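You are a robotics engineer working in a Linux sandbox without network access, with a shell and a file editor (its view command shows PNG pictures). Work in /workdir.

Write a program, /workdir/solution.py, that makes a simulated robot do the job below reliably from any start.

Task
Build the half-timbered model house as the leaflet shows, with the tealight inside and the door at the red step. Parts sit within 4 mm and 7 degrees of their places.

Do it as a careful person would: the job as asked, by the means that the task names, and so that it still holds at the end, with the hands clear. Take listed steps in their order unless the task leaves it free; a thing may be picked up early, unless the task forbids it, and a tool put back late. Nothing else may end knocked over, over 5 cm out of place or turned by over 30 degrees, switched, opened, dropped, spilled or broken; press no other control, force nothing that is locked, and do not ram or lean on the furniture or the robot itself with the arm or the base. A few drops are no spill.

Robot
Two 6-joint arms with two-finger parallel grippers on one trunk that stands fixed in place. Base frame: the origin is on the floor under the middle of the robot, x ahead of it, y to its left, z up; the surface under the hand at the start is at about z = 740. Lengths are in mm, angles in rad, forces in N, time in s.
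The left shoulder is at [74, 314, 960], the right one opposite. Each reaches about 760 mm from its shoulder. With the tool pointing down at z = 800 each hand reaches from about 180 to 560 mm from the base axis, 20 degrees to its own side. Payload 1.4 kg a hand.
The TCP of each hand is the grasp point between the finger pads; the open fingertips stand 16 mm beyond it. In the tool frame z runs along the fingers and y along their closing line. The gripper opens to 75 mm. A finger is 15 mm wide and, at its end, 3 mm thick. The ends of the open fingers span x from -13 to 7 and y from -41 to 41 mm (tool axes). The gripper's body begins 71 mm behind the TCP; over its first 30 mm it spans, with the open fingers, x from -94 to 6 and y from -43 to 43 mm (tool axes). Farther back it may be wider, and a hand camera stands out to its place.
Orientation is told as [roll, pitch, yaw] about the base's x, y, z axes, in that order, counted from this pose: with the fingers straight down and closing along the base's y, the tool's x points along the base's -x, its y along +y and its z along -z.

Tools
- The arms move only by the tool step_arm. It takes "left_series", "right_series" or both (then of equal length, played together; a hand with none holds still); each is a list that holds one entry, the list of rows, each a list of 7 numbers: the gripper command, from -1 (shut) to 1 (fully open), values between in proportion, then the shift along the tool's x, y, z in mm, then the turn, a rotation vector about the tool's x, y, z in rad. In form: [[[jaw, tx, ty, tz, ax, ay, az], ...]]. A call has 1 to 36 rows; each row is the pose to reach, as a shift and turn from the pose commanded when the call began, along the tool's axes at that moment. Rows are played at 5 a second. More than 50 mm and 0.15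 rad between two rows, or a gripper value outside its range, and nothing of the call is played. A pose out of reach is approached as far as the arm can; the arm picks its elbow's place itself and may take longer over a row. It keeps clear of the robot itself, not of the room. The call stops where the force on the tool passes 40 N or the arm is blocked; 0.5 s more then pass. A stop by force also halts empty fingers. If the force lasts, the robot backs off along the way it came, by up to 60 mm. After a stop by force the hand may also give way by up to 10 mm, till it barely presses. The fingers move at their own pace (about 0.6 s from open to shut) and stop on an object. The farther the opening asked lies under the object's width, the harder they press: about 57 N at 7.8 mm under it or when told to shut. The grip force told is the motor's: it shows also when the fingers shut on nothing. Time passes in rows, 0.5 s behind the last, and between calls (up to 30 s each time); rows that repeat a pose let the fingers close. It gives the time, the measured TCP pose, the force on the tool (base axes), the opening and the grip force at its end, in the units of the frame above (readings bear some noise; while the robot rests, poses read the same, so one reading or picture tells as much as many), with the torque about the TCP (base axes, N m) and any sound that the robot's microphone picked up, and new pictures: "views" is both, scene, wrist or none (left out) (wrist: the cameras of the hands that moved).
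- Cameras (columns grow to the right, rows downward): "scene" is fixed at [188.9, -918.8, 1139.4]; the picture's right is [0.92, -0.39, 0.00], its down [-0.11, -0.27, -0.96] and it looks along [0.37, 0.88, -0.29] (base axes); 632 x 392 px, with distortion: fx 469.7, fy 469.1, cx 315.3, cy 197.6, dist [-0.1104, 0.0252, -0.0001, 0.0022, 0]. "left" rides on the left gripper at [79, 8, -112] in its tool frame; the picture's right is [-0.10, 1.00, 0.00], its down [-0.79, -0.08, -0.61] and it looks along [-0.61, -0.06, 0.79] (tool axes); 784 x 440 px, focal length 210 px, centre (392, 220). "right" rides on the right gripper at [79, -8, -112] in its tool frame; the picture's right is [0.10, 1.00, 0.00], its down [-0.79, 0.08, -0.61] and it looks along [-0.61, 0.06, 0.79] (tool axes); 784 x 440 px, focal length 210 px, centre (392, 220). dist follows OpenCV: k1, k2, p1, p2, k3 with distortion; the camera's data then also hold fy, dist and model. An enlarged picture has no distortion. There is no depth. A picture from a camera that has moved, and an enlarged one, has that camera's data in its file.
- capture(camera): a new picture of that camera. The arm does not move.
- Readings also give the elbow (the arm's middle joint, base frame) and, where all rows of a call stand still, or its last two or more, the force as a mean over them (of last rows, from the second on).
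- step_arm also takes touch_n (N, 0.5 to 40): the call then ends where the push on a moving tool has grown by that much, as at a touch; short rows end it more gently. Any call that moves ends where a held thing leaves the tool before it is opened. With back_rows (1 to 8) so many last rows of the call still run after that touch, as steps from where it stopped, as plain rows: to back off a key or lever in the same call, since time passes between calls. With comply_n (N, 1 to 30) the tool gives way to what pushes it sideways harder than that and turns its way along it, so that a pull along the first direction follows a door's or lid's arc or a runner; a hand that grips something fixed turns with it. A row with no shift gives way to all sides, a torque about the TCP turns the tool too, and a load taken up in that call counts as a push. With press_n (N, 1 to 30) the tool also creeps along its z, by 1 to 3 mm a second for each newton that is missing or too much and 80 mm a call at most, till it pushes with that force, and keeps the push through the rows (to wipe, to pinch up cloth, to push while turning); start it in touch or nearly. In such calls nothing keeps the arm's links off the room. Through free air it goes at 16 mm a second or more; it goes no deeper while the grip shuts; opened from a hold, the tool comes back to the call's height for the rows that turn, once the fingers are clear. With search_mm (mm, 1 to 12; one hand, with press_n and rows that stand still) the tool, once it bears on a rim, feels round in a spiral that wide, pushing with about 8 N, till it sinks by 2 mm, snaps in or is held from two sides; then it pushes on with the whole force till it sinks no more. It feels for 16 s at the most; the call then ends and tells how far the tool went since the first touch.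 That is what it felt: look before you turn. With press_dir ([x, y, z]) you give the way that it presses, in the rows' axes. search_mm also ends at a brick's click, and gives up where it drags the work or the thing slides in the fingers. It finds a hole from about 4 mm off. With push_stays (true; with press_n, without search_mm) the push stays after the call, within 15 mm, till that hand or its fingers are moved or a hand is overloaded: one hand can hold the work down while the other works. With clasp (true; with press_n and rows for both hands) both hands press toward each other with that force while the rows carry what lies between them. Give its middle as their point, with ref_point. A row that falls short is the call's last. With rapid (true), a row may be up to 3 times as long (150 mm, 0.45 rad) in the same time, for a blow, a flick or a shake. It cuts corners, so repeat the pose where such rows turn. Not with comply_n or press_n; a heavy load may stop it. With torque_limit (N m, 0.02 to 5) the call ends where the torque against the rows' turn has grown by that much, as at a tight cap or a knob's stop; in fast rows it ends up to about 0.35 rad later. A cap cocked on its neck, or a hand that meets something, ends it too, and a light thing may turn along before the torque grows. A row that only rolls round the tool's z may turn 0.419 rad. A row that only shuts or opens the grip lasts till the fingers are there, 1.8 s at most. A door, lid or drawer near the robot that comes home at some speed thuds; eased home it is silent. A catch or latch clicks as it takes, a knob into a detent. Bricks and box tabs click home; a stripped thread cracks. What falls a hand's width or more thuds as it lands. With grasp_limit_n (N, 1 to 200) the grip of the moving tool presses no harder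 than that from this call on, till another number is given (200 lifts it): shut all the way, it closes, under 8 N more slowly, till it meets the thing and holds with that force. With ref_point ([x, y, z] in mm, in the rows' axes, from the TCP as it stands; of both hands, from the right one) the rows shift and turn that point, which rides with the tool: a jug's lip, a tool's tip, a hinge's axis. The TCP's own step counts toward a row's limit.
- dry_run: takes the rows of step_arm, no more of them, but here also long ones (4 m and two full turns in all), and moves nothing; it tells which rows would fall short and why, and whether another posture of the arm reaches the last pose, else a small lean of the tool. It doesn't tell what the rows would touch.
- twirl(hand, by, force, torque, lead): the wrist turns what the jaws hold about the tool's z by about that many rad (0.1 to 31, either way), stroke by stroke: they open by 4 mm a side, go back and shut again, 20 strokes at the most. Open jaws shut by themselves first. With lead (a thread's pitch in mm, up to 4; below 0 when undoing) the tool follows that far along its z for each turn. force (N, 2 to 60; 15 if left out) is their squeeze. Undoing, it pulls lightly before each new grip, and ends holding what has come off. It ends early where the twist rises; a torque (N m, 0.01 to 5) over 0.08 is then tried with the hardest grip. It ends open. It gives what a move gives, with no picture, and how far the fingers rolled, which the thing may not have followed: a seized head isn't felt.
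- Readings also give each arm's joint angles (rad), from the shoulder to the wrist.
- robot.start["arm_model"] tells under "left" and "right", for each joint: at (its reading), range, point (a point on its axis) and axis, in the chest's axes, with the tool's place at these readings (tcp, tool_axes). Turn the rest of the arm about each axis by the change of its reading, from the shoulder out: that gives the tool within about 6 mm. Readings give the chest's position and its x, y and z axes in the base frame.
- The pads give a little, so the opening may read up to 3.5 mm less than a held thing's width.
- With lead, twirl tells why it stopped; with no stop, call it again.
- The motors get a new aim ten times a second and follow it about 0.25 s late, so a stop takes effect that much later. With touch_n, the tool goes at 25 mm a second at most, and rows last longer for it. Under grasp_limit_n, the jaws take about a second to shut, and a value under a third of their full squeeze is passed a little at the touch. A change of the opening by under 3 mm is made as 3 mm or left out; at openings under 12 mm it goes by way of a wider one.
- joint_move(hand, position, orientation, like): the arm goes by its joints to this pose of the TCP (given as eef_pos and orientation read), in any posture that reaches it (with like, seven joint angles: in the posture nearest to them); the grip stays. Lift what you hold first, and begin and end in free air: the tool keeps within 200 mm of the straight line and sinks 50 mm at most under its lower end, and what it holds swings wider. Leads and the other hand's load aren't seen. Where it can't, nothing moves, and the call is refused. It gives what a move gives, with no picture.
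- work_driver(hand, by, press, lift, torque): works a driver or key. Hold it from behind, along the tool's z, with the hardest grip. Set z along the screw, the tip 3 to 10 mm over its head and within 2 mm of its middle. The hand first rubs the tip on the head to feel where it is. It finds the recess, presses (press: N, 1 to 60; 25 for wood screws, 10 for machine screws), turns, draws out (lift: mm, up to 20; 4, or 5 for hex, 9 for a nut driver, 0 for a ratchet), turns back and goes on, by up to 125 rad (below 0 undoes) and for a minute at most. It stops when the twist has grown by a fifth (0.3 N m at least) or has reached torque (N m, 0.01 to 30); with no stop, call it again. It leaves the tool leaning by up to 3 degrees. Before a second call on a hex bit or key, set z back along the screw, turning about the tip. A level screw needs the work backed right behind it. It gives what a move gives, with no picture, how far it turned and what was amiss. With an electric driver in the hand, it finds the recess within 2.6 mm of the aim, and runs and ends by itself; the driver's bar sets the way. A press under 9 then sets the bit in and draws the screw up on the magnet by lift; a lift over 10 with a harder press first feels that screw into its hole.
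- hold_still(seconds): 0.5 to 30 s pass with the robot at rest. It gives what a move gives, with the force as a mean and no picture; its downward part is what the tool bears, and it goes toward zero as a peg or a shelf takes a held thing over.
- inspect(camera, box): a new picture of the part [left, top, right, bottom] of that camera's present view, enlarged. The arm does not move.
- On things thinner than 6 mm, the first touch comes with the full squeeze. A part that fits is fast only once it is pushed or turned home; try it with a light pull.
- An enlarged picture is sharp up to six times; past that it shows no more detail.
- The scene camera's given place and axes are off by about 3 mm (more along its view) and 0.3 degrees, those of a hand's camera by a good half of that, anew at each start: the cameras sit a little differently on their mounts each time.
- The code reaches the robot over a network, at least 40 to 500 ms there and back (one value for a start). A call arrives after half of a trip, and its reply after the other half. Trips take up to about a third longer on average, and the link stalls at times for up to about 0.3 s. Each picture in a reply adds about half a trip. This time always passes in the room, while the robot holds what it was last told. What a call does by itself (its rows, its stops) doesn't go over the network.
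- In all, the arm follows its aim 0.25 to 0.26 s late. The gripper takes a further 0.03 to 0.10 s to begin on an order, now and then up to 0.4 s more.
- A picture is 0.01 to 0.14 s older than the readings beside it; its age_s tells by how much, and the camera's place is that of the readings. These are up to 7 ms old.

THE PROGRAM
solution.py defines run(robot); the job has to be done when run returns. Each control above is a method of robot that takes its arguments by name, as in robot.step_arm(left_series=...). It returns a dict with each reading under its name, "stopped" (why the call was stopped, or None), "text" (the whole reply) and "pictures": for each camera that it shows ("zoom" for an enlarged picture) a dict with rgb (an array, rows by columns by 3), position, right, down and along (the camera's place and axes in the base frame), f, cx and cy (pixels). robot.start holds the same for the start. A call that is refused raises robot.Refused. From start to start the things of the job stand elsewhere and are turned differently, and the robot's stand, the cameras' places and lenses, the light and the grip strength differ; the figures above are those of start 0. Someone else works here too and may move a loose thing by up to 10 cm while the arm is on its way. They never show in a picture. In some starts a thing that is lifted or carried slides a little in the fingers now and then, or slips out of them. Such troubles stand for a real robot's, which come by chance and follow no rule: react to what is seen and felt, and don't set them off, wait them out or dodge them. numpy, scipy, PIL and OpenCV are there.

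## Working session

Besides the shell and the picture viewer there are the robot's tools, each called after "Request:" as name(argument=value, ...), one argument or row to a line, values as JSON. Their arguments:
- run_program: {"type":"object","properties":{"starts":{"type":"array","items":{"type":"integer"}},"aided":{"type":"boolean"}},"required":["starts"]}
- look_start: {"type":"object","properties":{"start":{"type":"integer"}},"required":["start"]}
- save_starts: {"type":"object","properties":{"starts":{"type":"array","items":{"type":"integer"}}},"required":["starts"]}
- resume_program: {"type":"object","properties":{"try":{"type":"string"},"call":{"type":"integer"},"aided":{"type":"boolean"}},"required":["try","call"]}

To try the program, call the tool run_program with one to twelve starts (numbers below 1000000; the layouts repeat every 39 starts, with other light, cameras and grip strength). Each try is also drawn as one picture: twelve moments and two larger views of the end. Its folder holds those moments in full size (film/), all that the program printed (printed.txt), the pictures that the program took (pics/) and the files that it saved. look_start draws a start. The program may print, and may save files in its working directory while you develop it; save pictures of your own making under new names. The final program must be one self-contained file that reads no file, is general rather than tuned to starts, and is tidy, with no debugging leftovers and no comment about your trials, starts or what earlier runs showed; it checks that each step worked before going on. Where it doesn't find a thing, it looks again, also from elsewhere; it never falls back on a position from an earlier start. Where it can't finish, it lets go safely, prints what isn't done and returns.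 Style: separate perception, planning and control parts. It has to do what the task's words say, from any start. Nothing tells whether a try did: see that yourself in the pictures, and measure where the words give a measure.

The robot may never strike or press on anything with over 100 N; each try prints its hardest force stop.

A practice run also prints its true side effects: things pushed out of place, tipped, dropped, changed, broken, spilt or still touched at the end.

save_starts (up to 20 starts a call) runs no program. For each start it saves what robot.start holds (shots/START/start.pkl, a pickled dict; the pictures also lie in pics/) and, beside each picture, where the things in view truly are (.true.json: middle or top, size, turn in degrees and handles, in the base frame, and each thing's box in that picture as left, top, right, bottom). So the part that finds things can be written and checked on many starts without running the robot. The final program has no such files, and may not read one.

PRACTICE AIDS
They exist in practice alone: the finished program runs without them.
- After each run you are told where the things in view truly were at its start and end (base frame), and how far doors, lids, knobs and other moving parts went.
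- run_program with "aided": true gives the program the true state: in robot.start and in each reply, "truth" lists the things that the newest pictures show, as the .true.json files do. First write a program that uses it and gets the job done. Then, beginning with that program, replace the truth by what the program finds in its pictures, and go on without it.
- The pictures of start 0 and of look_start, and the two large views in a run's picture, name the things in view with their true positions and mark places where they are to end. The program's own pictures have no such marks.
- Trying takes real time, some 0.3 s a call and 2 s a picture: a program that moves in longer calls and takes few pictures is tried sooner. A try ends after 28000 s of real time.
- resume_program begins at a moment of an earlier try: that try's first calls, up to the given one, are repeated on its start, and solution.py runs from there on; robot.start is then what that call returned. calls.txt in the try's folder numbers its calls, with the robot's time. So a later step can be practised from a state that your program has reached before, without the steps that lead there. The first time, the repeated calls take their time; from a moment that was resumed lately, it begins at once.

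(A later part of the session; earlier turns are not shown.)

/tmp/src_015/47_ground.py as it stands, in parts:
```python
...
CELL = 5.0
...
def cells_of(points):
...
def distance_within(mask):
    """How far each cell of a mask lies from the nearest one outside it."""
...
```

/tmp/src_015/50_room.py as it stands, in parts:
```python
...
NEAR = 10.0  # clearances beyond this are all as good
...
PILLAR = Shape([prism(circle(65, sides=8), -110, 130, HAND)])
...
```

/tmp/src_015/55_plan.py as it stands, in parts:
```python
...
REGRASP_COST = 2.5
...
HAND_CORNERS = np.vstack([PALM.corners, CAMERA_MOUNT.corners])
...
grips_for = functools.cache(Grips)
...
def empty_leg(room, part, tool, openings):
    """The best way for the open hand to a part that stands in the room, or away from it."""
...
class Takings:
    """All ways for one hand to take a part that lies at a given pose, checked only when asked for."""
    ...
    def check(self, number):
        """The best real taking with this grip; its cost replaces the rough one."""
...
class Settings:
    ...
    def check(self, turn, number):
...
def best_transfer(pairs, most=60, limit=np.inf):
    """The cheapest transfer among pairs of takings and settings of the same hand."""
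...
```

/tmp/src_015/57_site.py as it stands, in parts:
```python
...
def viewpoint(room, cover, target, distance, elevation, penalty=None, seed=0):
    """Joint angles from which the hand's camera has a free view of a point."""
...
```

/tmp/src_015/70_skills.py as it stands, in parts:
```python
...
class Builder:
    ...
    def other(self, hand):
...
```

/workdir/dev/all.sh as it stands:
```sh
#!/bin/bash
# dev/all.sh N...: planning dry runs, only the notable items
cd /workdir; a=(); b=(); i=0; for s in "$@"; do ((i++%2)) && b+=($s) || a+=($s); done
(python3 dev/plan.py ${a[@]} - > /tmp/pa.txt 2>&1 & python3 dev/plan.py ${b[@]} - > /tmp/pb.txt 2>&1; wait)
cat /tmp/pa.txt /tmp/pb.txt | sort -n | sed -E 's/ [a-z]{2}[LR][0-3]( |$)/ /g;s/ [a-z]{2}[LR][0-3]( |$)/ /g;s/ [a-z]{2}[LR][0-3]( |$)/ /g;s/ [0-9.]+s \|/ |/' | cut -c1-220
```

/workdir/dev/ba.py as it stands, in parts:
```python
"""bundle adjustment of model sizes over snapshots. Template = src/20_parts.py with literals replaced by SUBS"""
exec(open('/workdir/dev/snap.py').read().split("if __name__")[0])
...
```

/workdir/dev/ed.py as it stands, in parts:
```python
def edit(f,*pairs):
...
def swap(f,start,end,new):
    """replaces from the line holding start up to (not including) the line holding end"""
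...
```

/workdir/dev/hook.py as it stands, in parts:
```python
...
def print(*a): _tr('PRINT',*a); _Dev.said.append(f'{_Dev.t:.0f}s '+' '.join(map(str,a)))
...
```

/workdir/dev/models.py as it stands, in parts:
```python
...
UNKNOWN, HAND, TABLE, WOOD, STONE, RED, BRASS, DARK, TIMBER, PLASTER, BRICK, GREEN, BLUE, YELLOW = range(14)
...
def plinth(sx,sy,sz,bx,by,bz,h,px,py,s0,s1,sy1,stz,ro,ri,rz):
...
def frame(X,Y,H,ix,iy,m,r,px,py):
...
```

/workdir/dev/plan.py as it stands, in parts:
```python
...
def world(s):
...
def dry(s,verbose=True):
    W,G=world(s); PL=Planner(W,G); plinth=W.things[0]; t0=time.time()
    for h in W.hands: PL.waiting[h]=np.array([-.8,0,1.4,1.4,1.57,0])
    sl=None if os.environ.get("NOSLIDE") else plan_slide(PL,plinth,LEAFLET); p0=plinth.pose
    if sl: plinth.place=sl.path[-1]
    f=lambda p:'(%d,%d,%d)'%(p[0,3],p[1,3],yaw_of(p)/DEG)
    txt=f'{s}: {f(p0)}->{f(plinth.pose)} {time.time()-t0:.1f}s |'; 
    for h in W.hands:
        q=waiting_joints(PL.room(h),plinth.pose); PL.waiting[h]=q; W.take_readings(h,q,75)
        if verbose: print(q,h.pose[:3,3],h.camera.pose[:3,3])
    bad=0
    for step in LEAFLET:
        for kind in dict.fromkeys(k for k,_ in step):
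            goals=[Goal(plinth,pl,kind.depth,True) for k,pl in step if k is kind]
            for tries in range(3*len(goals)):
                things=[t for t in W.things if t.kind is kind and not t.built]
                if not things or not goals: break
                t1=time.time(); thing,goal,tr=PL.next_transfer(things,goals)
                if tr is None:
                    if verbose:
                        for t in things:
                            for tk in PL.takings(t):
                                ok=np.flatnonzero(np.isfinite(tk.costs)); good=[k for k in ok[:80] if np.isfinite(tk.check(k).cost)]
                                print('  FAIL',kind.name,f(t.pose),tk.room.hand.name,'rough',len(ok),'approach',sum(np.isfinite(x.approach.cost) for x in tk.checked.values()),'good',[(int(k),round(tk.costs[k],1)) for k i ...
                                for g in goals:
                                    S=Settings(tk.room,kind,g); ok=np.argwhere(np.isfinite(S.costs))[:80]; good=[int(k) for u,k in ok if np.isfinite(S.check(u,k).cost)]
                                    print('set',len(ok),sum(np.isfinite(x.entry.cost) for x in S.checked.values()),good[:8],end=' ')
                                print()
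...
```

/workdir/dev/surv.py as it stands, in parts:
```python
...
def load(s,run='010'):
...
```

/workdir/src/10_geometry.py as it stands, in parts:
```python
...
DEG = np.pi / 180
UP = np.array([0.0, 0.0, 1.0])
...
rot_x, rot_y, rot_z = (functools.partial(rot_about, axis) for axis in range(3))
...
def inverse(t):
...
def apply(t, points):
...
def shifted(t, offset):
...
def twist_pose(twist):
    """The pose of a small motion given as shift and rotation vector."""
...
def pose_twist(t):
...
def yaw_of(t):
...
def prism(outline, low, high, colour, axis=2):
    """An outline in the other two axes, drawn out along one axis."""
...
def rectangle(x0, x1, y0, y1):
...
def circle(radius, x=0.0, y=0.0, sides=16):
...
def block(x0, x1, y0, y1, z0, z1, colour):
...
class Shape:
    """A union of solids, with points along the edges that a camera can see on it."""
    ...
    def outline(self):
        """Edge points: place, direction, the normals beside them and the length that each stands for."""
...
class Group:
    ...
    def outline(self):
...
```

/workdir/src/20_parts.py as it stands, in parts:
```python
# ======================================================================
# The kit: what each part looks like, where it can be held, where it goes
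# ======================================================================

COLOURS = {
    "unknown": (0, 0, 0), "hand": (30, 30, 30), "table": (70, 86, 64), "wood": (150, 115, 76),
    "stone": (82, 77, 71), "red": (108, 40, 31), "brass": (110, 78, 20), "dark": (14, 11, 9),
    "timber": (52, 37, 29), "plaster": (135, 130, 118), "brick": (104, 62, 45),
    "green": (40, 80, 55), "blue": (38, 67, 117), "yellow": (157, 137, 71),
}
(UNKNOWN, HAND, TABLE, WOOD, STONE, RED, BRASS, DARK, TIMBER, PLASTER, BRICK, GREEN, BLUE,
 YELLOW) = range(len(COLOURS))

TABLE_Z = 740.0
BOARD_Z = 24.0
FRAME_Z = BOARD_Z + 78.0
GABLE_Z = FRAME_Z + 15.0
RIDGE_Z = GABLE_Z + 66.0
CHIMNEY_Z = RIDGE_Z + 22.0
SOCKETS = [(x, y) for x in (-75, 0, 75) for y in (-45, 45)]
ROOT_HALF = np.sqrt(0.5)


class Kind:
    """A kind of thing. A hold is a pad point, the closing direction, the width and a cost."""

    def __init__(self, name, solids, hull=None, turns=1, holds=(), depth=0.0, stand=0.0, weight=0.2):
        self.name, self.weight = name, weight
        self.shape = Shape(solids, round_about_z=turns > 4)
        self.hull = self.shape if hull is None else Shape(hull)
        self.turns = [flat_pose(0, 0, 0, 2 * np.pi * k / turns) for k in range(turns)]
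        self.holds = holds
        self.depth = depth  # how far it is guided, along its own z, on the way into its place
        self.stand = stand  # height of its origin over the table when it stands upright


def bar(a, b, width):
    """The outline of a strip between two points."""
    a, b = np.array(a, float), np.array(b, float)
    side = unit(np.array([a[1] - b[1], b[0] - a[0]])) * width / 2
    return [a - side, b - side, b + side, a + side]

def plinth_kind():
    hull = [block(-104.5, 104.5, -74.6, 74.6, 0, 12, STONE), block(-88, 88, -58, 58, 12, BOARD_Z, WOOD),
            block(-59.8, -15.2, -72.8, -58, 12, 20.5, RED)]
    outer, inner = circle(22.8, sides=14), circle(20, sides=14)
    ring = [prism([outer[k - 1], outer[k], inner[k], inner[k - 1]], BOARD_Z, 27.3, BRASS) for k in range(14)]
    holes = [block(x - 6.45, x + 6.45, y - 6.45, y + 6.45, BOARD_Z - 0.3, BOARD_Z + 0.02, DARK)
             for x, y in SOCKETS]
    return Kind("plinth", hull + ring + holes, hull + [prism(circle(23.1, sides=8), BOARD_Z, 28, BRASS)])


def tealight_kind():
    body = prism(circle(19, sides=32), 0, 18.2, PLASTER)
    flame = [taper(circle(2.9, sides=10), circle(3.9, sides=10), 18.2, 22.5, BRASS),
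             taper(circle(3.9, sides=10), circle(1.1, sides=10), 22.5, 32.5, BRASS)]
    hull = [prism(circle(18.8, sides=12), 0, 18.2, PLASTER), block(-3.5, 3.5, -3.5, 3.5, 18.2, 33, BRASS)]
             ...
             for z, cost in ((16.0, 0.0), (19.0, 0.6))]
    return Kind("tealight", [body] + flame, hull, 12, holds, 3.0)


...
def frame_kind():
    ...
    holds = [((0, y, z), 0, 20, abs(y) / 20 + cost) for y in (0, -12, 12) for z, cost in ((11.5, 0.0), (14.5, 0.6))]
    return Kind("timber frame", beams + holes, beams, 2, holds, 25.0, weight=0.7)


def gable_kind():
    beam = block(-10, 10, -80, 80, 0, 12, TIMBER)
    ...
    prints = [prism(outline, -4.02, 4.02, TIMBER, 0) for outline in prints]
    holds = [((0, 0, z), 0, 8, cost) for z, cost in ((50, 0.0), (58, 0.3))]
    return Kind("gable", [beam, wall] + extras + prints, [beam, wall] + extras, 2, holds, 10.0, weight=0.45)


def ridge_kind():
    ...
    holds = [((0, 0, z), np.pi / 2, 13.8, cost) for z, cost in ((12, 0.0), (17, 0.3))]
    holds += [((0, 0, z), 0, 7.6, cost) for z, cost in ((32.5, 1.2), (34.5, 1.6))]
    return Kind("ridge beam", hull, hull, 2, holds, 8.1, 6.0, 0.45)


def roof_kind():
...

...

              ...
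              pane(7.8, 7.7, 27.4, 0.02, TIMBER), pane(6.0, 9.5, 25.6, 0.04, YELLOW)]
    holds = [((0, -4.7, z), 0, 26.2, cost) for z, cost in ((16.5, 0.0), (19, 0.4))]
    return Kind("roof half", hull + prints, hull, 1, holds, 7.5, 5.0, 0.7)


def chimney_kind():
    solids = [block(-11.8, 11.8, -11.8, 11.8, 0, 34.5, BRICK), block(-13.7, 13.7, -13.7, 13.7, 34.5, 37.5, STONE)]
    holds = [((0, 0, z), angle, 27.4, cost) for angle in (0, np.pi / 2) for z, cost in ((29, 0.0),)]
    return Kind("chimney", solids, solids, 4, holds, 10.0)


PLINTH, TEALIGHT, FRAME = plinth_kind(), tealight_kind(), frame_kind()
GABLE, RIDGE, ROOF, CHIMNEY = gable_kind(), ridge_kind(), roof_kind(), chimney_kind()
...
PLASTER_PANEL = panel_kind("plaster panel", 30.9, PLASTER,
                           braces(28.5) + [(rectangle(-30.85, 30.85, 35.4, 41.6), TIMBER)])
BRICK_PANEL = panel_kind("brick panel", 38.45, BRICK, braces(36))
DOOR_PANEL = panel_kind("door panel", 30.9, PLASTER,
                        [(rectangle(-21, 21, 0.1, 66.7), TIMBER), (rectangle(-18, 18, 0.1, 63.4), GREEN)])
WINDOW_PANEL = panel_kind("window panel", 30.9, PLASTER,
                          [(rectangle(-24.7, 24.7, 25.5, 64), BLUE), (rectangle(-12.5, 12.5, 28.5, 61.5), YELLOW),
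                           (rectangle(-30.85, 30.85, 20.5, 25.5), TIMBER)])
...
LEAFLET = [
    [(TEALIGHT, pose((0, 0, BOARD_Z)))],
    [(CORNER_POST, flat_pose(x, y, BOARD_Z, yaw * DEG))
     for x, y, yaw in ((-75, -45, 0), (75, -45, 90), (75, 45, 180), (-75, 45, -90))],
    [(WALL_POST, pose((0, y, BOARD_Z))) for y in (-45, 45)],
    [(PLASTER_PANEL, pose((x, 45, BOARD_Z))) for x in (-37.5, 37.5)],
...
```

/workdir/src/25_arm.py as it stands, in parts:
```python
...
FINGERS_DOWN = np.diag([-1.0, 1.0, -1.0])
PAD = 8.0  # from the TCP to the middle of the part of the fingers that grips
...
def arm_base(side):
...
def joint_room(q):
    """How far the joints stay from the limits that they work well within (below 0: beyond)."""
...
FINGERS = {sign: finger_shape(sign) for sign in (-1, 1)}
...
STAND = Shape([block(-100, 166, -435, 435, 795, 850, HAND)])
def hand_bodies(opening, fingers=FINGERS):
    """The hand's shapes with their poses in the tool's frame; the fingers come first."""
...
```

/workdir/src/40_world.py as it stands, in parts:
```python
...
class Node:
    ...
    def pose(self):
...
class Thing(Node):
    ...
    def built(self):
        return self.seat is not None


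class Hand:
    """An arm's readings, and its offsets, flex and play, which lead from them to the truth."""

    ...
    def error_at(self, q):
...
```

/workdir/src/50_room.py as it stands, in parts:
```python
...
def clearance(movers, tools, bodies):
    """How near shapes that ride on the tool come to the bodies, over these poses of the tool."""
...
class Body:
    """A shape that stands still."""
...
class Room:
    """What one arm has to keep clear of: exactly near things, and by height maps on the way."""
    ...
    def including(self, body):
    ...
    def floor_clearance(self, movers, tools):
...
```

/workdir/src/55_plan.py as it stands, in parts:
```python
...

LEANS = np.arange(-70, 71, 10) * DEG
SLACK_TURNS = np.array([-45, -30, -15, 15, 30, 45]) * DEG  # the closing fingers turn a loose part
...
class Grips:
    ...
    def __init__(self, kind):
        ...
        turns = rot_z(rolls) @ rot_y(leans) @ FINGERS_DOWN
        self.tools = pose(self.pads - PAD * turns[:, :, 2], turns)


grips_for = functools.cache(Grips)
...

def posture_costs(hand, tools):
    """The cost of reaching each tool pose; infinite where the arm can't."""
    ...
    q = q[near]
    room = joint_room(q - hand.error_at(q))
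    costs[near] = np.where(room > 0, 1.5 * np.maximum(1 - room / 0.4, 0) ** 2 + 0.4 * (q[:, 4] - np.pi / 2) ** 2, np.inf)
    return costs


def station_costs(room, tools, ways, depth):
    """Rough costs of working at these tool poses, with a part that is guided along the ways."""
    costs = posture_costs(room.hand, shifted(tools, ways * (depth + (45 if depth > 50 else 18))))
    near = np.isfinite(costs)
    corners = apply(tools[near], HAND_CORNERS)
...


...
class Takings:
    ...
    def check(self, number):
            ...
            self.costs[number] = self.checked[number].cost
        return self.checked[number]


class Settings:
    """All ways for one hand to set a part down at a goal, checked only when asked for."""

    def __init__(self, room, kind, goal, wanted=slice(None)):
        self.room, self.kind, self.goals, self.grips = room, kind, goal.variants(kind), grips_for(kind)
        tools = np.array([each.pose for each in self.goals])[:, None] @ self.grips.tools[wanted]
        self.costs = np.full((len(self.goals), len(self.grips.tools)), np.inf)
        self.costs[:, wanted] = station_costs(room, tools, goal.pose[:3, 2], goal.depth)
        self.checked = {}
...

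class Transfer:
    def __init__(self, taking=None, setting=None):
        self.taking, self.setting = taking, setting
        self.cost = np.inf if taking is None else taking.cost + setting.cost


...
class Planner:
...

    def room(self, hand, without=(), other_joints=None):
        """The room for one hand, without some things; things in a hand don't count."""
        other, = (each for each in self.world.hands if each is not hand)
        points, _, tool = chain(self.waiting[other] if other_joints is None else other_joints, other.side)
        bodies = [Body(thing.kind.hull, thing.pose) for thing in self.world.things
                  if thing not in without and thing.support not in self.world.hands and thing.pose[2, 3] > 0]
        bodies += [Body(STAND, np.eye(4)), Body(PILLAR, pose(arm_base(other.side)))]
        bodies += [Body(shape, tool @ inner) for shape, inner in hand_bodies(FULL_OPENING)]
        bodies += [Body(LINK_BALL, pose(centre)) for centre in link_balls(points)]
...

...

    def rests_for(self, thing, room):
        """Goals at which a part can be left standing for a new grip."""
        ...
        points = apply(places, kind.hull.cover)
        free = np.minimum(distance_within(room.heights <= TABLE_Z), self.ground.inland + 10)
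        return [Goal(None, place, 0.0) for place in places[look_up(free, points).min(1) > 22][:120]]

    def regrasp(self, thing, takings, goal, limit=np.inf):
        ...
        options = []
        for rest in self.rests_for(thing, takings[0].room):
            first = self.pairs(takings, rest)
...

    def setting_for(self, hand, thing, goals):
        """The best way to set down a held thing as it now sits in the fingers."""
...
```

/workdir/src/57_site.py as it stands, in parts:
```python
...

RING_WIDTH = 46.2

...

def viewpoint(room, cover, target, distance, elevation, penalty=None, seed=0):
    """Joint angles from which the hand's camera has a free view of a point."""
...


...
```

View /workdir/v/m.png

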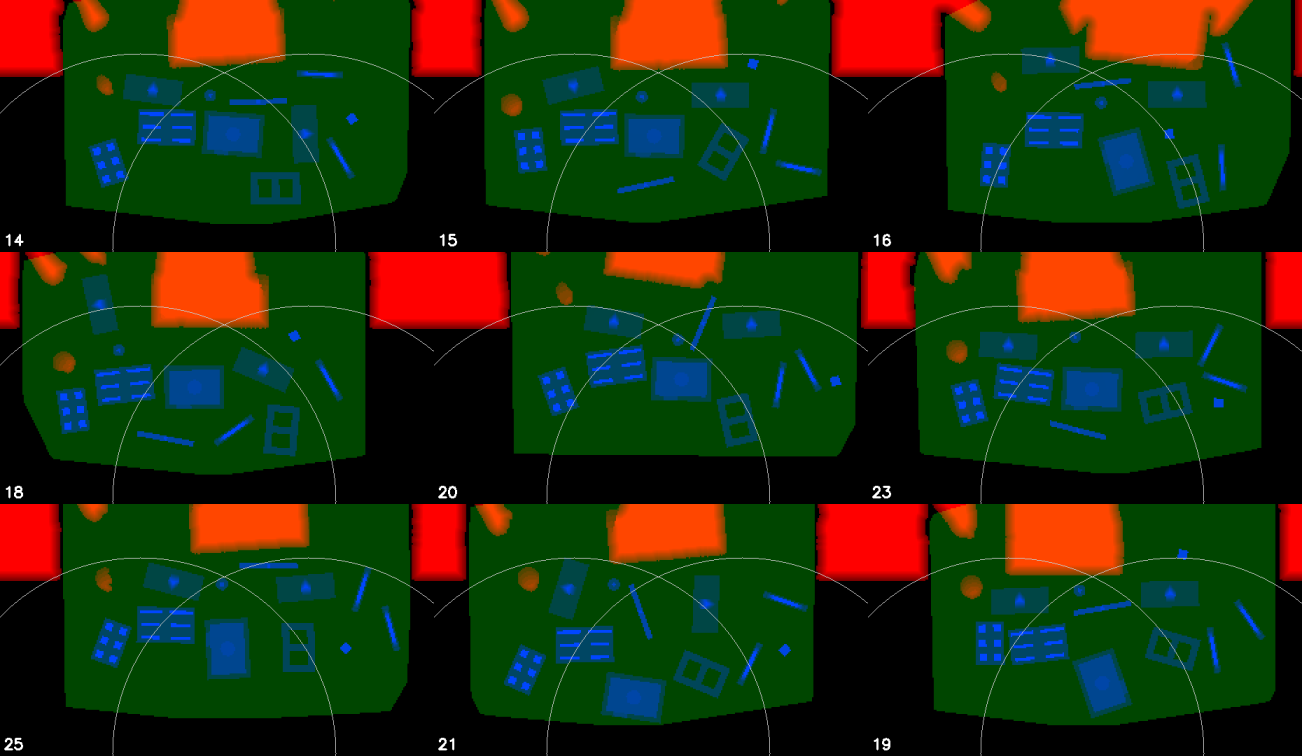

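```bash
cd /workdir && for d in runs/013_* runs/014_* runs/015_*; do echo "${d:5:3}/${d: -2} $(grep -E ' SLID|STOPPED' $d/trace.txt | head -4 | sed -E 's/^ *[0-9.]+ c[0-9]+ *//; s/stopped in (row [0-9]+).*/\1/' | tr '\n' ' ')"; done | cut -c1-220; python3 - <<'E'
import pickle,numpy as np
exec(open('/workdir/dev/new.py').read())
for d in ['013_start13','015_start22','015_start20','015_start17']:
    C=pickle.load(open(f'/workdir/runs/{d}/calls.pkl','rb'))
    k=[i for i,c in enumerate(C) if 'grasp_limit_n' in c['args']][0]
    for c in C[k:k+4]:
        if 'side' in c:
            n=c['side']; r=c['reply']; print(d[-2:],len(c['args'][n+'_series'][0]),r[n+'_eef_pos'],np.round(np.array(r[n+'_orientation'])/DEG),r[n+'_force'],r[n+'_moment'],r[n+'_width'],np.round((c['command']-c['read'])*1e3))
E
```

```text
013/12 SLIDE right (348,2,740 y-108) (323,-1,740 y-176) SLIDE left (333,-3,740 y-127) (325,30,740 y-178) SLIDE left (331,12,740 y-146) (322,6,740 y-174) 
013/13 SLIDE left (356,5,740 y-160) (344,21,740 y-172) SLID (353,6,740 y-160) 
013/14 
013/15 SLIDE left (469,19,739 y-91) (427,3,739 y-77) SLIDE left (462,16,740 y-89) (427,3,740 y-75) SLIDE left (458,14,740 y-88) (427,3,740 y-74) 
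014/14 
014/15 
015/16 SLIDE right (378,-118,740 y-165) (302,42,740 y102) STOPPED row 4 
015/17 SLIDE right (428,-4,740 y99) (321,21,740 y-179) STOPPED row 34 
015/18 SLIDE left (472,110,740 y-90) (419,98,740 y-78) SLID (447,94,740 y-90) 
015/19 SLIDE right (315,-32,740 y19) (324,-19,740 y-9) SLID (326,-14,740 y2) SLIDE left (326,-14,740 y2) (334,-30,740 y-8) SLID (332,-34,740 y-7) 
015/20 SLIDE right (501,-79,740 y-92) (341,-53,740 y-101) STOPPED row 10 
015/21 
015/22 SLIDE right (372,-100,740 y-35) (305,-49,740 y-8) SLID (308,-42,740 y-20) 
015/23 SLIDE left (465,5,740 y-93) (422,-6,740 y-109) SLID (433,-14,740 y-100) 
015/24 SLIDE left (406,153,740 y177) (343,139,740 y174) STOPPED row 9 STOPPED row 6 
015/25 SLIDE right (438,-8,740 y-177) (339,49,740 y111) SLID (342,57,740 y143) SLIDE left (342,57,740 y143) (318,143,740 y118) STOPPED row 14 
13 2 [353.4, 2.4, 780.8] [ -3.   0. -22.] [1.8, -0.2, 3.0] [-0.16, 0.09, -0.08] 45.6 [ 2. 18.  7. -3. 11.  1.]
13 6 [349.2, 3.8, 782.2] [ -4.  -2. -29.] [2.1, -3.5, 1.4] [0.11, -0.02, 0.62] 45.8 [  5.  -6.  24.  23.  17. -87.]
13 1 [349.8, 3.2, 782.1] [ -5.  -2. -29.] [-2.8, 1.6, -2.3] [0.12, -0.11, 0.09] 45.8 [ 2.  0.  0.  2.  4. -4.]
13 2 [349.8, 1.7, 782.9] [ -5.  -3. -29.] [-1.4, 0.6, 0.0] [0.0, -0.01, 0.01] 70.8 [ 1.  4. -3.  8.  7. -3.]
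22 2 [366.5, -94.9, 780.1] [  1.   0. -54.] [0.9, 0.6, 2.0] [-0.29, 0.36, 0.03] 45.4 [-0. 15.  1.  4. 10.  2.]
22 19 [303.9, -39.4, 782.2] [  2.  -1. -23.] [4.7, -2.0, -6.1] [-0.14, -0.05, 0.0] 44.8 [  34.   -5.   11.   28. -150.    1.]
22 2 [301.0, -38.0, 781.2] [  2.  -0. -23.] [-2.6, -0.9, -1.3] [0.21, -0.15, -0.09] 44.5 [-3. -1. -5.  4. 13.  3.]
22 1 [300.6, -37.6, 781.3] [  2.   0. -23.] [-0.7, -1.2, 0.0] [0.13, -0.05, 0.0] 44.5 [-1.  0.  0. -1.  2.  1.]
20 2 [499.0, -70.1, 782.7] [  3.  -1. -49.] [-0.3, 0.0, 3.2] [-0.19, 0.12, 0.06] 45.5 [  3.  20.   5. -12.   8.   6.]
20 7 [306.6, 358.1, 981.2] [-32. -12.   9.] [-1.0, -0.7, -0.7] [-0.02, -0.03, 0.02] 75.0 [-5. -0. -6. -1.  1. -2.]
17 2 [417.7, -2.4, 781.8] [  2.   1. -18.] [0.0, -0.2, 3.7] [-0.25, 0.14, 0.01] 44.2 [-0. 14. 12. -9.  8.  2.]
17 16 [353.5, -393.8, 899.0] [ 32. -24.  24.] [-0.8, 0.8, -0.6] [-0.02, 0.0, 0.04] 74.5 [-1. -5.  4.  7. -9.  1.]grep: runs/014_start14/trace.txt: No such file or directory
grep: runs/014_start15/trace.txt: No such file or directory
```

```bash
cd /workdir
cat > /tmp/e3.py <<'E'
exec(open('dev/ed.py').read())
edit('src/20_parts.py',
('''    """A kind of thing. A hold is a pad point, the closing direction, the width and a cost."""

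    def __init__(self, name, solids, hull=None, turns=1, holds=(), depth=0.0, stand=0.0, weight=0.2):
        self.name, self.weight = name, weight
''','''    """A kind of thing.

    A hold is a pad point, the closing direction, the width and a cost. A shove is the point where
    a fingertip goes, the way that it pushes and the height of the wall that it meets (0: it lies on top).
    """

    def __init__(self, name, solids, hull=None, turns=1, holds=(), depth=0.0, stand=0.0, weight=0.2, shoves=()):
        self.name, self.weight, self.shoves = name, weight, shoves
'''),
('''def plinth_kind():
''','''def shoves_around(half_x, half_y, along_x, along_y, floor, wall):
    """Shoves against the four walls of a rectangle."""
    return [each for s in (-1, 1) for each in
            [((x, s * half_y, floor), -s * np.pi / 2, wall) for x in along_x]
            + [((s * half_x, y, floor), (s + 1) * np.pi / 2, wall) for y in along_y]]


def shoves_on_top(points):
    return [(point, heading, 0) for point in points for heading in np.arange(12) * np.pi / 6]


def plinth_kind():
'''),
('''    return Kind("plinth", hull + ring + holes, hull + [prism(circle(23.1, sides=8), BOARD_Z, 28, BRASS)])
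''','''    shoves = [(point, heading + askew, wall) for askew in (-0.2, 0.2)
              for point, heading, wall in shoves_around(88, 58, (-73, -40, 0, 40, 73), (-43, 0, 43), 12, 12)
              if not (point[1] == -58 and -70 < point[0] < -5)]
    return Kind("plinth", hull + ring + holes, hull + [prism(circle(23.1, sides=8), BOARD_Z, 28, BRASS)],
                weight=12.0, shoves=shoves)
'''),
('''    return Kind("tealight", [body] + flame, hull, 12, holds, 3.0)
''','''    shoves = [((-19 * np.cos(angle), -19 * np.sin(angle), 2), angle, 16) for angle in np.arange(12) * np.pi / 6]
    return Kind("tealight", [body] + flame, hull, 12, holds, 3.0, shoves=shoves)
'''),
("beams, 2, holds, 25.0, weight=0.7)","beams, 2, holds, 25.0, weight=0.7, shoves=shoves)"),
('''    return Kind("timber frame"''','''    shoves = shoves_around(85, 55, (-65, 0, 65), (-35, 35), 2, 13) + shoves_around(-65, -35, (-37, 37), (0,), 2, 13)
    return Kind("timber frame"'''),
('''    holds = [((0, 0, z), 0, 8, cost) for z, cost in ((50, 0.0), (58, 0.3))]
''','''    holds = [((0, y, z), 0, 8, cost) for y, z, cost in ((0, 50, 0.0), (0, 58, 0.3), (-20, 48, 0.9), (20, 48, 0.9))]
    shoves = shoves_around(10, 0, (), (-74, 74), 2, 16)
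'''),
("2, holds, 10.0, weight=0.45)","2, holds, 10.0, weight=0.45, shoves=shoves)"),
('''    holds += [((0, 0, z), 0, 7.6''','''    holds += [((x, 0, 15), np.pi / 2, 13.8, 1.6) for x in (-30, 30)]
    holds += [((0, 0, z), 0, 7.6'''),
("holds, 8.1, 6.0, 0.45)","holds, 8.1, 6.0, 0.45, shoves_around(0, 6.9, (-85, -50, 50, 85), (), -4, 26))"),
("((16.5, 0.0), (19, 0.4))]","((16.5, 0.0), (19, 0.4), (21, 1.0))]\n    shoves = shoves_around(100, 43, (-85, -50, 50, 85), (0,), -3, 9)\n    shoves += shoves_on_top([(x, y, 6) for x in (-60, 60) for y in (-18, 18)])"),
("hull, 1, holds, 7.5, 5.0, 0.7)","hull, 1, holds, 7.5, 5.0, 0.7, shoves)"),
('''    holds = [((0, 0, z), angle, 27.4, cost) for angle in (0, np.pi / 2) for z, cost in ((29, 0.0),)]
    return Kind("chimney", solids, solids, 4, holds, 10.0)
''','''    holds = [((-aside * np.sin(angle), aside * np.cos(angle), z), angle, 27.4, cost) for angle in (0, np.pi / 2)
             for aside, z, cost in ((0, 31, 0.0), (0, 36, 0.3), (-9, 37, 1.0), (9, 37, 1.0))]
    return Kind("chimney", solids, solids, 4, holds, 9.7, shoves=shoves_around(12, 12, (-8, 8), (-8, 8), 2, 34))
'''))
edit('src/55_plan.py',
("LEANS = np.arange(-70, 71, 10) * DEG","LEANS = np.r_[-70:-40:5, -40:40:10, 40:71:5] * DEG"),
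('''def posture_costs(hand, tools):''','''def posture_costs(hand, tools, margin=0.0):'''),
("    room = joint_room(q - hand.error_at(q))\n","    room = joint_room(q - hand.error_at(q)) - margin\n"),
('''def station_costs(room, tools, ways, depth):
    """Rough costs of working at these tool poses, with a part that is guided along the ways."""
    costs = posture_costs(room.hand, shifted(tools, ways * (depth + (45 if depth > 50 else 18))))
''','''def free_height(depth):
    """About how far a part that is guided over this depth has to rise to be carried off."""
    return depth + (45 if depth > 50 else 18)


def station_costs(room, tools, ways, depth):
    """Rough costs of working at these tool poses, with a part that is guided along the ways."""
    costs = posture_costs(room.hand, shifted(tools, ways * free_height(depth)))
'''),
('''        return self.checked[number]


class Settings''','''        return self.checked[number]

    def least_cost(self, most=6):
        for _ in range(most):
            if np.isinf(self.costs.min()) or self.costs.argmin() in self.checked:
                break
            self.check(self.costs.argmin())
        return min((each.cost for each in self.checked.values()), default=np.inf)


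class Settings'''),
('''    def room(self, hand, without=(), other_joints=None):
        """The room for one hand, without some things; things in a hand don't count."""
''','''    def standing(self, without=()):
        """The robot's stand and the things, but for some; those in a hand or lost don't count."""
        return [Body(STAND, np.eye(4))] + [Body(thing.kind.hull, thing.pose) for thing in self.world.things
                                           if thing not in without and thing.support not in self.world.hands and thing.known]

    def free_table(self, bodies, overhang):
        """How far each cell of the map lies from these bodies, from foreign things and from the table's edge."""
        return np.minimum(distance_within(Room(None, self.ground.heights, bodies).heights <= TABLE_Z),
                          self.ground.inland + overhang)

    def room(self, hand, without=(), other_joints=None):
        """The room for one hand, without some things."""
'''),
('''        bodies = [Body(thing.kind.hull, thing.pose) for thing in self.world.things
                  if thing not in without and thing.support not in self.world.hands and thing.pose[2, 3] > 0]
        bodies += [Body(STAND, np.eye(4)), Body(PILLAR, pose(arm_base(other.side)))]
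''','''        bodies = self.standing(without) + [Body(PILLAR, pose(arm_base(other.side)))]
'''),
('''        free = np.minimum(distance_within(room.heights <= TABLE_Z), self.ground.inland + 10)
''','''        free = self.free_table(room.bodies, 10)
'''))
edit('src/40_world.py',('''        return self.seat is not None''','''        return self.seat is not None

    @property
    def known(self):
        return self.pose[2, 3] > 0'''))
open('src/56_shove.py','w').write('''# ======================================================================
# Planning: shoving a thing over the table with the shut fingertips
# ======================================================================

SHOVE_LENGTHS = (40.0, 85.0)
SHOVE_SHARES = np.linspace(0, 1, 7)
SHOVE_GAP = 4.0  # from the fingertips to the wall before they push
YAW_STEPS = 48
TIPS = np.vstack([finger.outline[finger.outline[:, 2] > -35][::2, :3] for finger in FINGERS.values()])
SHOVE_TURNS = np.array([rot_y(-lean * DEG) @ rot_x(tilt * DEG) @ rot_z(roll * DEG) @ FINGERS_DOWN
                        for lean in range(-10, 71, 10) for tilt in (-20, 0, 20) for roll in range(-90, 91, 45)])


class Shoves:
    """Where each shove takes a kind of thing, in its own frame: positions as complex numbers, and yaws."""

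    def __init__(self, kind):
        rows = [(point, heading, wall, length) for point, heading, wall in kind.shoves for length in SHOVE_LENGTHS]
        self.points, self.headings, self.walls, self.lengths = (np.array(column, float) for column in zip(*rows))
        radius = 0.85 * np.linalg.norm(kind.hull.high[:2])  # at which the table's friction acts
        contacts, ways = self.points[:, 0] + 1j * self.points[:, 1], np.exp(1j * self.headings)
        spins = (contacts.conj() * ways).imag / radius ** 2 + 1e-9
        self.yaws = np.outer(spins * self.lengths / np.abs(ways + 1j * spins * contacts), SHOVE_SHARES)
        self.spots = (ways / (1j * spins))[:, None] * (np.exp(1j * self.yaws) - 1)

    def path(self, number):
        spots = self.spots[number]
        return pose(np.c_[spots.real, spots.imag, 0 * SHOVE_SHARES], rot_z(self.yaws[number]))


shoves_for = functools.cache(Shoves)


class Shove:
    """One hand's shove. The thing's path and the tool's poses are given in the thing's first frame."""

    def __init__(self, hand, thing, number, tools, tip, approach, retreat):
        shoves = shoves_for(thing.kind)
        self.hand, self.thing, self.path, self.on_top = hand, thing, shoves.path(number), shoves.walls[number] == 0
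        self.tools, self.tip, self.approach, self.retreat = tools, tip, approach, retreat


def shove_tools(hand, thing, number):
    """For each turn of the tool: its poses along a shove, the same drawn back from the wall, and its touching point."""
    shoves = shoves_for(thing.kind)
    path, wall = thing.pose @ shoves.path(number), shoves.walls[number]
    contacts = apply(path, shoves.points[number])
    ways = path[:, :3, :3] @ rot_z(shoves.headings[number])[:, 0]
    outward = contacts[0] - arm_base(hand.side)
    turns = rot_z(np.arctan2(outward[1], outward[0])) @ SHOVE_TURNS
    points = TIPS @ np.swapaxes(turns, 1, 2)
    lowest = points[..., 2].min(1)
    ahead = np.where(points[..., 2] < lowest[:, None] + max(wall, 0.7), points @ ways[0] * (wall > 0), -np.inf)
    touching = ahead > ahead.max(1, keepdims=True) - 1
    touch = (points * touching[..., None]).sum(1) / touching.sum(1)[:, None]
    tools = pose(contacts[:, None] - np.c_[touch[:, :2], lowest], turns)
    return tools, shifted(tools, 1.5 * UP - SHOVE_GAP * (wall > 0) * ways[:, None]), np.einsum("ni,nij->nj", touch, turns)


def rough_shove_costs(room, tools):
    costs = np.maximum(station_costs(room, tools[0], UP, 0), station_costs(room, tools[-1], UP, 0))
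    return costs + 1.5 * (1 + tools[0, :, 2, 2]) / (1 - np.cos(45 * DEG))


def hand_for_shove(rooms, thing, number):
    """The best way to carry out a shove; None if neither hand can."""
    options = []
    for room in rooms:
        tools, apart, tips = shove_tools(room.hand, thing, number)
        costs = rough_shove_costs(room, tools)
        options += [(costs[k], room, tools[:, k], apart[:, k], tips[k]) for k in np.flatnonzero(np.isfinite(costs))]
    for _, room, tools, apart, tip in sorted(options, key=lambda option: option[0])[:8]:
        if min(clearance(hand_bodies(0), tools, room.bodies), room.floor_clearance(hand_bodies(0)[2:], tools)) > 5:
            places = thing.pose @ shoves_for(thing.kind).path(number)
            legs = [empty_leg(room, Body(thing.kind.hull, places[k]), apart[k], [(0.0, 0.0)]) for k in (0, -1)]
            if np.isfinite(legs[0].cost + legs[1].cost):
                return Shove(room.hand, thing, number, inverse(thing.pose) @ np.r_[apart[:1], tools[1:]], tip, *legs)
    return None


class Leeway:
    """How much room a kind of thing has on the table, at each position and yaw."""

    def __init__(self, free, kind):
        corners = cv2.convexHull(np.float32(kind.hull.corners[:, :2]))[:, 0] @ (1, 1j)
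        rim = np.concatenate([np.linspace(a, b, int(abs(b - a) / 16) + 2) for a, b in zip(corners, np.roll(corners, 1))])
        size, maps = int(np.abs(rim).max() / CELL) + 1, []
        for yaw in np.arange(YAW_STEPS) * 2 * np.pi / YAW_STEPS:
            cells, kernel = np.round(rim * np.exp(1j * yaw) / CELL) + size * (1 + 1j), np.zeros((2 * size + 1,) * 2, np.uint8)
            kernel[cells.real.astype(int), cells.imag.astype(int)] = 1
            maps.append(cv2.erode(np.uint8(np.minimum(free, 255)), kernel))
        self.maps = np.array(maps)

    def at(self, spots, yaws):
        cells = cells_of(np.stack([spots.real, spots.imag], -1))
        steps = np.rint(yaws * YAW_STEPS / (2 * np.pi)).astype(int) % YAW_STEPS
        return self.maps[steps, cells[..., 0], cells[..., 1]].astype(float)


class Outcomes:
    """Places to which a few shoves bring a thing, each with its effort and the shoves that lead there."""

    def __init__(self, thing, leeway, firsts, rounds, region):
        shoves, self.thing = shoves_for(thing.kind), thing
        spots, yaws = np.array([complex(*thing.pose[:2, 3])]), np.array([yaw_of(thing.pose)])
        efforts, self.routes = np.zeros(1), np.full((1, rounds), -1)
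        least_gap, frontier = min(leeway.at(spots, yaws)[0] - 3, 15), np.zeros(1, int)
        for step in range(rounds):
            parents, numbers = (grid.ravel() for grid in np.meshgrid(frontier, firsts if step == 0 else range(len(shoves.spots))))
            new_spots = spots[parents, None] + np.exp(1j * yaws[parents, None]) * shoves.spots[numbers, 2::2]
            new_yaws = yaws[parents, None] + shoves.yaws[numbers, 2::2]
            gaps = leeway.at(new_spots, new_yaws).min(1)
            new_efforts = efforts[parents] + 0.5 + shoves.lengths[numbers] / 400 + np.maximum(30 - gaps, 0) / 40
            new_efforts += 1.0 * (shoves.walls[numbers] == 0)
            good = np.flatnonzero((gaps >= least_gap) & region(new_spots[:, -1]))
            good = good[np.argsort(new_efforts[good])]
            known, routes = len(spots), self.routes[parents[good]]
            routes[:, step] = numbers[good]
            spots, yaws, efforts = np.r_[spots, new_spots[good, -1]], np.r_[yaws, new_yaws[good, -1]], np.r_[efforts, new_efforts[good]]
            keys = np.round(spots / 16) + 100 * np.round(yaws % (2 * np.pi) / (8 * DEG))
            kept = np.sort(np.unique(keys, return_index=True)[1])
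            spots, yaws, efforts, self.routes = spots[kept], yaws[kept], efforts[kept], np.r_[self.routes, routes][kept]
            frontier = np.random.default_rng(0).permutation(np.arange(known, len(kept)))[:1200]
        self.places = pose(np.c_[spots.real, spots.imag, np.full(len(spots), thing.pose[2, 3])], rot_z(yaws))
        self.efforts, self.gaps = efforts, leeway.at(spots, yaws)

    def sweep(self, number):
        """The poses through which the thing passes on the way to one of the places."""
        places = [self.thing.pose]
        for shove in self.routes[number][self.routes[number] >= 0]:
            places += list(places[-1] @ shoves_for(self.thing.kind).path(shove)[2::2])
        return np.array(places)


def possible_shoves(rooms, thing):
    return {number: shove for number in range(len(shoves_for(thing.kind).spots))
            if (shove := hand_for_shove(rooms, thing, number))}


def plan_fetch(planner, thing):
    """A shove toward a place where a part is easier to take; None if there is none."""
    if thing.support is not None or thing.pose[2, 2] < 0.99 or not thing.kind.shoves:
        return None
    rooms = [planner.room(hand, [thing]) for hand in planner.world.hands]
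    shoves = possible_shoves(rooms, thing)
    leeway = Leeway(planner.free_table(planner.standing([thing]), 0), thing.kind)
    outcomes = Outcomes(thing, leeway, np.array(list(shoves), int), 2, lambda spots: spots.real > 230)
    reach = np.min([np.hypot(*(outcomes.places[:, :2, 3] - arm_base(room.hand.side)[:2]).T) for room in rooms], 0)
    totals = outcomes.efforts + np.maximum(reach - 560, 0) / 60
    singles = np.flatnonzero(outcomes.routes[:, 1] < 0)
    tried = np.unique(np.r_[0, singles[np.argsort(totals[singles])[:30]], np.argsort(totals + outcomes.efforts * -0.7)[:25]])
    totals = [totals[k] + min(12, *(Takings(room, thing.kind, outcomes.places[k], 0.0).least_cost() for room in rooms))
              for k in tried]
    return shoves.get(outcomes.routes[tried[np.argmin(totals)], 0])
''')
swap('src/57_site.py','RING_WIDTH = 46.2','def viewpoint(','''HOUSE_ROOM = Shape([block(-115, 115, -90, 90, 0, 245, WOOD)])
DEMANDING = (PLASTER_PANEL, BRICK_PANEL, WINDOW_PANEL, DOOR_PANEL, FRAME, GABLE, RIDGE, ROOF)
CLEARING_COST = 3.0


@functools.cache
def seat_tools(kind):
    """For each seat of a kind: the grips with which the hand clears the house, and their tool poses over the seat."""
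    grips, bodies, out = grips_for(kind), [], []
    for step in LEAFLET:
        bodies += [Body(each.hull, place) for each, place in step]
        for seat in (place for each, place in step if each is kind):
            others = [body for body in bodies if body.place is not seat]
            ways = [(number, seat @ turn @ grips.tools[number]) for turn in kind.turns for number in np.flatnonzero(grips.usual)]
            numbers, tools = zip(*(way for way in ways
                                   if clearance(hand_bodies(grips.widths[way[0]] + 11), way[1][None], others) > 3))
            out.append((np.array(numbers), shifted(np.array(tools), seat[:3, 2] * (45 if kind is ROOF else free_height(kind.depth)))))
    return out


def site_costs(planner, sites):
    """How hard the house would be to build with the plinth at each site."""
    total = np.zeros(len(sites))
    for kind in DEMANDING:
        things = [thing for thing in planner.world.things if thing.kind is kind and thing.known]
        grips = grips_for(kind)
        over_table = apply(grips.tools, HAND_CORNERS)[..., 2].min(1) + kind.stand > 6
        anew = np.where(over_table, grips.costs + 2 * REGRASP_COST, np.inf)
        costs = np.full((len(sites), len(seat_tools(kind)), len(things)), 25.0)
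        for hand, takings in zip(planner.world.hands, zip(*map(planner.takings, things))):
            taking = np.array([np.minimum(each.costs, anew) for each in takings])
            for seat, (numbers, tools) in enumerate(seat_tools(kind)):
                setting = posture_costs(hand, sites[:, None] @ tools, 0.03)
                costs[:, seat] = np.minimum(costs[:, seat], (1.5 * setting[:, None] + taking[:, numbers]).min(-1))
        total += [matrix[linear_sum_assignment(matrix)].sum() for matrix in costs]
    return total


def best_sites(planner, plinth, shoves, without):
    """Some of the sites that shoves lead to, the best first: each with its cost, its first shove and the way there."""
    leeway = Leeway(planner.free_table(planner.standing([plinth] + without), 25), PLINTH)
    outcomes = Outcomes(plinth, leeway, np.array(list(shoves), int), 7,
                        lambda spots: (spots.real < max(450, plinth.pose[0, 3] + 20)) & (np.abs(spots.imag - 30) < 220))
    efforts = outcomes.efforts + np.maximum(45 - outcomes.gaps, 0) / 12
    luck = np.random.default_rng(0).gumbel(size=len(efforts))
    tried = np.r_[0, np.argsort(0.7 * efforts + np.abs(outcomes.places[:, 0, 3] - 310) / 25 - luck)[:250]]
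    totals = efforts[tried] + site_costs(planner, outcomes.places[tried]) - 1.0 * (tried == 0)
    return [(totals[k], shoves.get(outcomes.routes[tried[k], 0]), outcomes.sweep(tried[k])) for k in np.argsort(totals)[:40]]


def plan_site(planner, plinth):
    """The next step toward a site where the arms reach the whole house: a shove, a transfer that clears the way, or None."""
    shoves = possible_shoves([planner.room(hand, [plinth]) for hand in planner.world.hands], plinth)
    cost, shove, sweep = best_sites(planner, plinth, shoves, [])[0]
    loose = [thing for thing in planner.world.things if thing.support is None and thing.known and thing.kind.holds]
    options = []
    for free_cost, _, way in best_sites(planner, plinth, shoves, loose):
        in_the_way = [thing for thing in loose
                      if clearance([(PLINTH.hull, np.eye(4))], way[1:], [Body(thing.kind.hull, thing.pose)]) < NEAR] if len(way) > 1 else []
        if in_the_way:
            options.append((free_cost + CLEARING_COST * len(in_the_way), in_the_way, way))
    for free_cost, in_the_way, way in sorted(options, key=lambda option: option[0])[:3]:
        kept_free = [Body(PLINTH.hull, place) for place in way] + [Body(HOUSE_ROOM, way[-1])]
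        transfer = free_cost < cost and planner.clearing(in_the_way[0], kept_free)
        if transfer:
            return transfer, way[-1]
    return shove, sweep[-1]


''')
edit('src/55_plan.py',
('''        self.tools = pose(self.pads - PAD * turns[:, :, 2], turns)
''','''        self.tools = pose(self.pads - PAD * turns[:, :, 2], turns)
        self.usual = (np.round(leans / DEG) % 10 == 0) & (self.costs - 0.7 * (leans / (45 * DEG)) ** 2 < 0.39)
'''),
('''class Transfer:
    def __init__(self, taking=None, setting=None):
        self.taking, self.setting = taking, setting
''','''class Transfer:
    def __init__(self, taking=None, setting=None):
        self.taking, self.setting, self.thing = taking, setting, None
'''),
('''    def setting_for(''','''    def clearing(self, thing, kept_free):
        """A transfer that takes a part off some room that is needed, to where it is easy to take again."""
        takings = [Takings(functools.reduce(Room.including, kept_free[-1:], self.room(hand, [thing])), thing.kind, thing.pose, 0.0)
                   for hand in self.world.hands]
        present = self.takings(thing)
        rests = self.rests_for(thing, present[0].room.bodies + kept_free)
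        options = [self.pairs(present, rest) for rest in rests]
        best = Transfer()
        for pairs in sorted(options, key=rough_cost)[:12]:
            transfer = best_transfer(pairs, 12)
            if transfer.cost < best.cost:
                transfer.cost += min(Takings(each.room, thing.kind, transfer.setting.goal.pose, 0.0, False).least_cost() for each in takings)
                best = min(best, transfer, key=lambda each: each.cost)
        best.thing = thing
        return best if np.isfinite(best.cost) else None

    def setting_for('''),
("def rests_for(self, thing, room):","def rests_for(self, thing, bodies):"),
("self.free_table(room.bodies, 10)","self.free_table(bodies, 10)"),
("self.rests_for(thing, takings[0].room):","self.rests_for(thing, self.standing([thing])):"),
('''        takings = [Takings(functools.reduce(Room.including, kept_free[-1:], self.room(hand, [thing])), thing.kind, thing.pose, 0.0)
                   for hand in self.world.hands]
        present = self.takings(thing)
        rests = self.rests_for(thing, present[0].room.bodies + kept_free)
        options = [self.pairs(present, rest) for rest in rests]
''','''        takings = self.takings(thing)
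        later = [each.room.including(kept_free[-1]) for each in takings]
        options = [self.pairs(takings, rest) for rest in self.rests_for(thing, self.standing([thing]) + kept_free)]
'''),
("min(Takings(each.room, thing.kind, transfer.setting.goal.pose, 0.0, False).least_cost() for each in takings)","min(Takings(room, thing.kind, transfer.setting.goal.pose, 0.0, False).least_cost() for room in later)"),
)
swap('dev/plan.py',"    sl=None if","    for h in W.hands:\n        q=waiting","""    f=lambda p:'(%d,%d,%d)'%(p[0,3],p[1,3],yaw_of(p)/DEG); p0=plinth.pose; rng=np.random.default_rng(s); acts=''
    def shove(sh):
        tw=pose_twist(sh.path[-1]); sh.thing.place=sh.thing.pose@twist_pose(tw*np.r_[1+rng.normal(size=2)*.1,0,0,0,1+rng.normal()*.15])
        if verbose: print('  shove',sh.thing.kind.name,sh.hand.name,f(sh.thing.pose),'lean %.0f'%lean(sh.tools[0]),'top' if sh.on_top else '')
    for _ in range(14):
        mv,site=plan_site(PL,plinth)
        if verbose: print('site',f(site),f'{time.time()-t0:.1f}')
        if mv is None: break
        if isinstance(mv,Shove): shove(mv); acts+=mv.hand.name[0]
        else: mv.thing.place=mv.setting.goal.place; acts+='['+mv.thing.kind.name[:2]+']'
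    txt=f'{s}: {f(p0)}->{f(plinth.pose)} {acts} {time.time()-t0:.0f}s |'
""")
edit('dev/plan.py',("for tries in range(3*len(goals)):","for tries in range(3*len(goals)+3):"),
("                if tr is None:\n","""                if tr is None or tr.taking.cost>5:
                    sh=next(filter(None,(plan_fetch(PL,t) for t in (things if tr is None else [thing]))),None)
                    if sh: shove(sh); txt+=f" {kind.name[:2]}-{'top' if sh.on_top else 'shove'}"; continue
                if tr is None:
"""))
E
python3 /tmp/e3.py && python3 dev/plan.py 18 2>&1 | cut -c1-170 | grep -v 'post\|panel'
```

```text
site (363,110,-57) 4.4
site (359,141,-45) 7.8
  shove plinth left (443,114,-81) lean 0 
site (343,172,-49) 10.3
  shove plinth left (376,84,-60) lean 0 
site (346,160,-53) 13.0
  shove plinth left (348,158,-51) lean 0 
site (348,158,-51) 15.6
[-0.44 -0.05  1.79  1.31  1.43 -0.42] [ 279.4   398.38 1002.88] [ 186.84  416.63 1104.23]
[-0.53  0.59  2.1   1.23  0.93 -0.32] [ 230.8  -297.18  859.42] [ 177.21 -374.07  960.38]
tealight      left  (604,380,-105)    -> (348,158,-141)     cost 0.8+1.1 lean 20/20 slack 0 routes 2,3 dip 0,0 0.9s 
timber frame  right (318,-201,174)    -> (348,158,128)      cost 0.6+0.1 lean 30/30 slack 0 routes 3,3 dip 0,0 0.2s 
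gable         left  (317,-30,-144)    -> (302,217,-51)      cost 0.1+0.1 lean 0/0 slack 0 routes 3,3 dip 0,0 0.1s 
gable         right (496,-370,119)    -> (394,99,128)       cost 0.5+0.1 lean 30/30 slack 0 routes 3,2 dip 0,0 0.1s 
ridge beam    left  (271,459,-75)     -> (348,158,128)      cost 0.3+0.1 lean 10/10 slack 0 routes 3,3 dip 0,0 0.1s 
roof half     right (534,-135,-113)   -> (317,133,-51)      cost 0.1+0.2 lean 10/55 slack 0 routes 3,3 dip 0,0 0.2s 
  shove roof half left (712,395,35) lean 40 top
  shove roof half left (645,374,59) lean 50 top
roof half     left  (645,374,59)      -> (379,182,128)      cost 1.1+0.3 lean 40/5 slack 0 routes 3,2 dip 0,0 0.1s 
chimney       right (654,-247,-61)    -> (348,158,-51)      cost 0.7+0.1 lean 40/40 slack 0 routes 3,3 dip 0,0 0.1s 
18: (471,110,-89)->(348,158,-51) [ri]lll 16s | teL2 coL0 coL0!5 coL0 coL0 waL0 waL0 plL1 plL1 brL1 brL0 wiL1 doL1 tiR1 gaL0 gaR1 riL0 roR0 ro-top ro-top roL1 chR1 29s
```

```bash
cd /workdir && ls src && dev/all.sh $(seq 0 25)
```

```text
00_head.py
10_geometry.py
20_parts.py
25_arm.py
30_vision.py
35_search.py
40_world.py
45_sight.py
47_ground.py
50_room.py
55_plan.py
56_shove.py
57_site.py
60_control.py
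70_skills.py
80_job.py
0: (399,57,151)->(344,89,171) l | coL0!4 wiL1 chR1 10s
1: (468,72,-84)->(336,54,-9) llrll | plL1 gaR2 23s
2: (449,59,-30)->(362,75,-11) ll | plL1 ga-shove ro>L1 16s
3: (420,5,-83)->(326,86,-64) lrl | plL1 gaR1 ro-shove ro-top **roof half ['(686,326,-128)']** 41s
4: (456,-27,-85)->(320,72,-94) rrl | **tealight ['(635,147,-76)']** plL1 ga-shove gaR5~15 roL2!45 18s
5: (356,12,72)->(333,31,6) rlr | plL1 gaR1 roL1!22 17s
6: (436,16,-95)->(309,20,-85) rl | teL4 coL0!5 brL0 ga-shove ro>L1!40 15s
7: (437,-89,26)->(323,-71,0) rrr | plL1 gaR4~15 roL2!23 15s
8: (378,-23,15)->(329,-39,1) r | plL1 gaR0 9s
9: (428,125,-8)->(392,101,-14) ll | plL1 **gable ['(727,-109,178)']** riL4~15 13s
10: (463,-91,-94)->(341,-79,-25) rrlrr | plL1 gaR1 ro-top roL5~15!34 26s
11: (373,-45,107)->(321,105,116) rrl | plL1 gaR1 ro>R1 18s
12: (347,1,-107)->(344,22,179) llrl | plL1 gaR1 ro-shove 23s
13: (356,4,-160)->(323,-30,-176) rl | plL1 gaR5~15 21s
14: (475,-27,-94)->(306,15,-3) llrrlr | plL1 ga-shove gaR5~15 roL2!24 37s
15: (469,18,-90)->(369,43,-5) [ti][ri]llrlr | plL1 gaR1 36s
16: (377,-117,-164)->(355,-49,164) rr | te>R0 plL1 gaR2 ro>L6 21s
17: (427,-4,99)->(361,-23,-179) llll | plL1 ga-shove 20s
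18: (471,110,-89)->(348,158,-51) [ri]lll | coL0!5 brL0 ro-top ro-top 29s
19: (315,-31,18)->(320,-32,2) ll | plL1 gaR1 14s
20: (500,-78,-91)->(342,37,176) rrrrrlrllll | plL1 brL3~3 **roof half ['(705,162,-98)']** 52s
21: (264,91,-98)->(291,84,-91) r | plL1 gaR5~30 ro-shove **roof half ['(628,285,-39)']** 30s
22: (371,-99,-34)->(328,-60,-13) lrrr | plL1 gaR4~30 ro>R1 ro-top ro-top roL6~15!33 38s
23: (464,5,-92)->(322,27,-174) [ri]rrrlr | plL1 gaR1 29s
24: (406,153,177)->(318,134,-175) l | plL1 gaR1 ro-top ro>L2 16s
25: (438,-8,-177)->(311,137,-173) lrlll | plL1 brL1~3 roR1 roL2!7 22s
```

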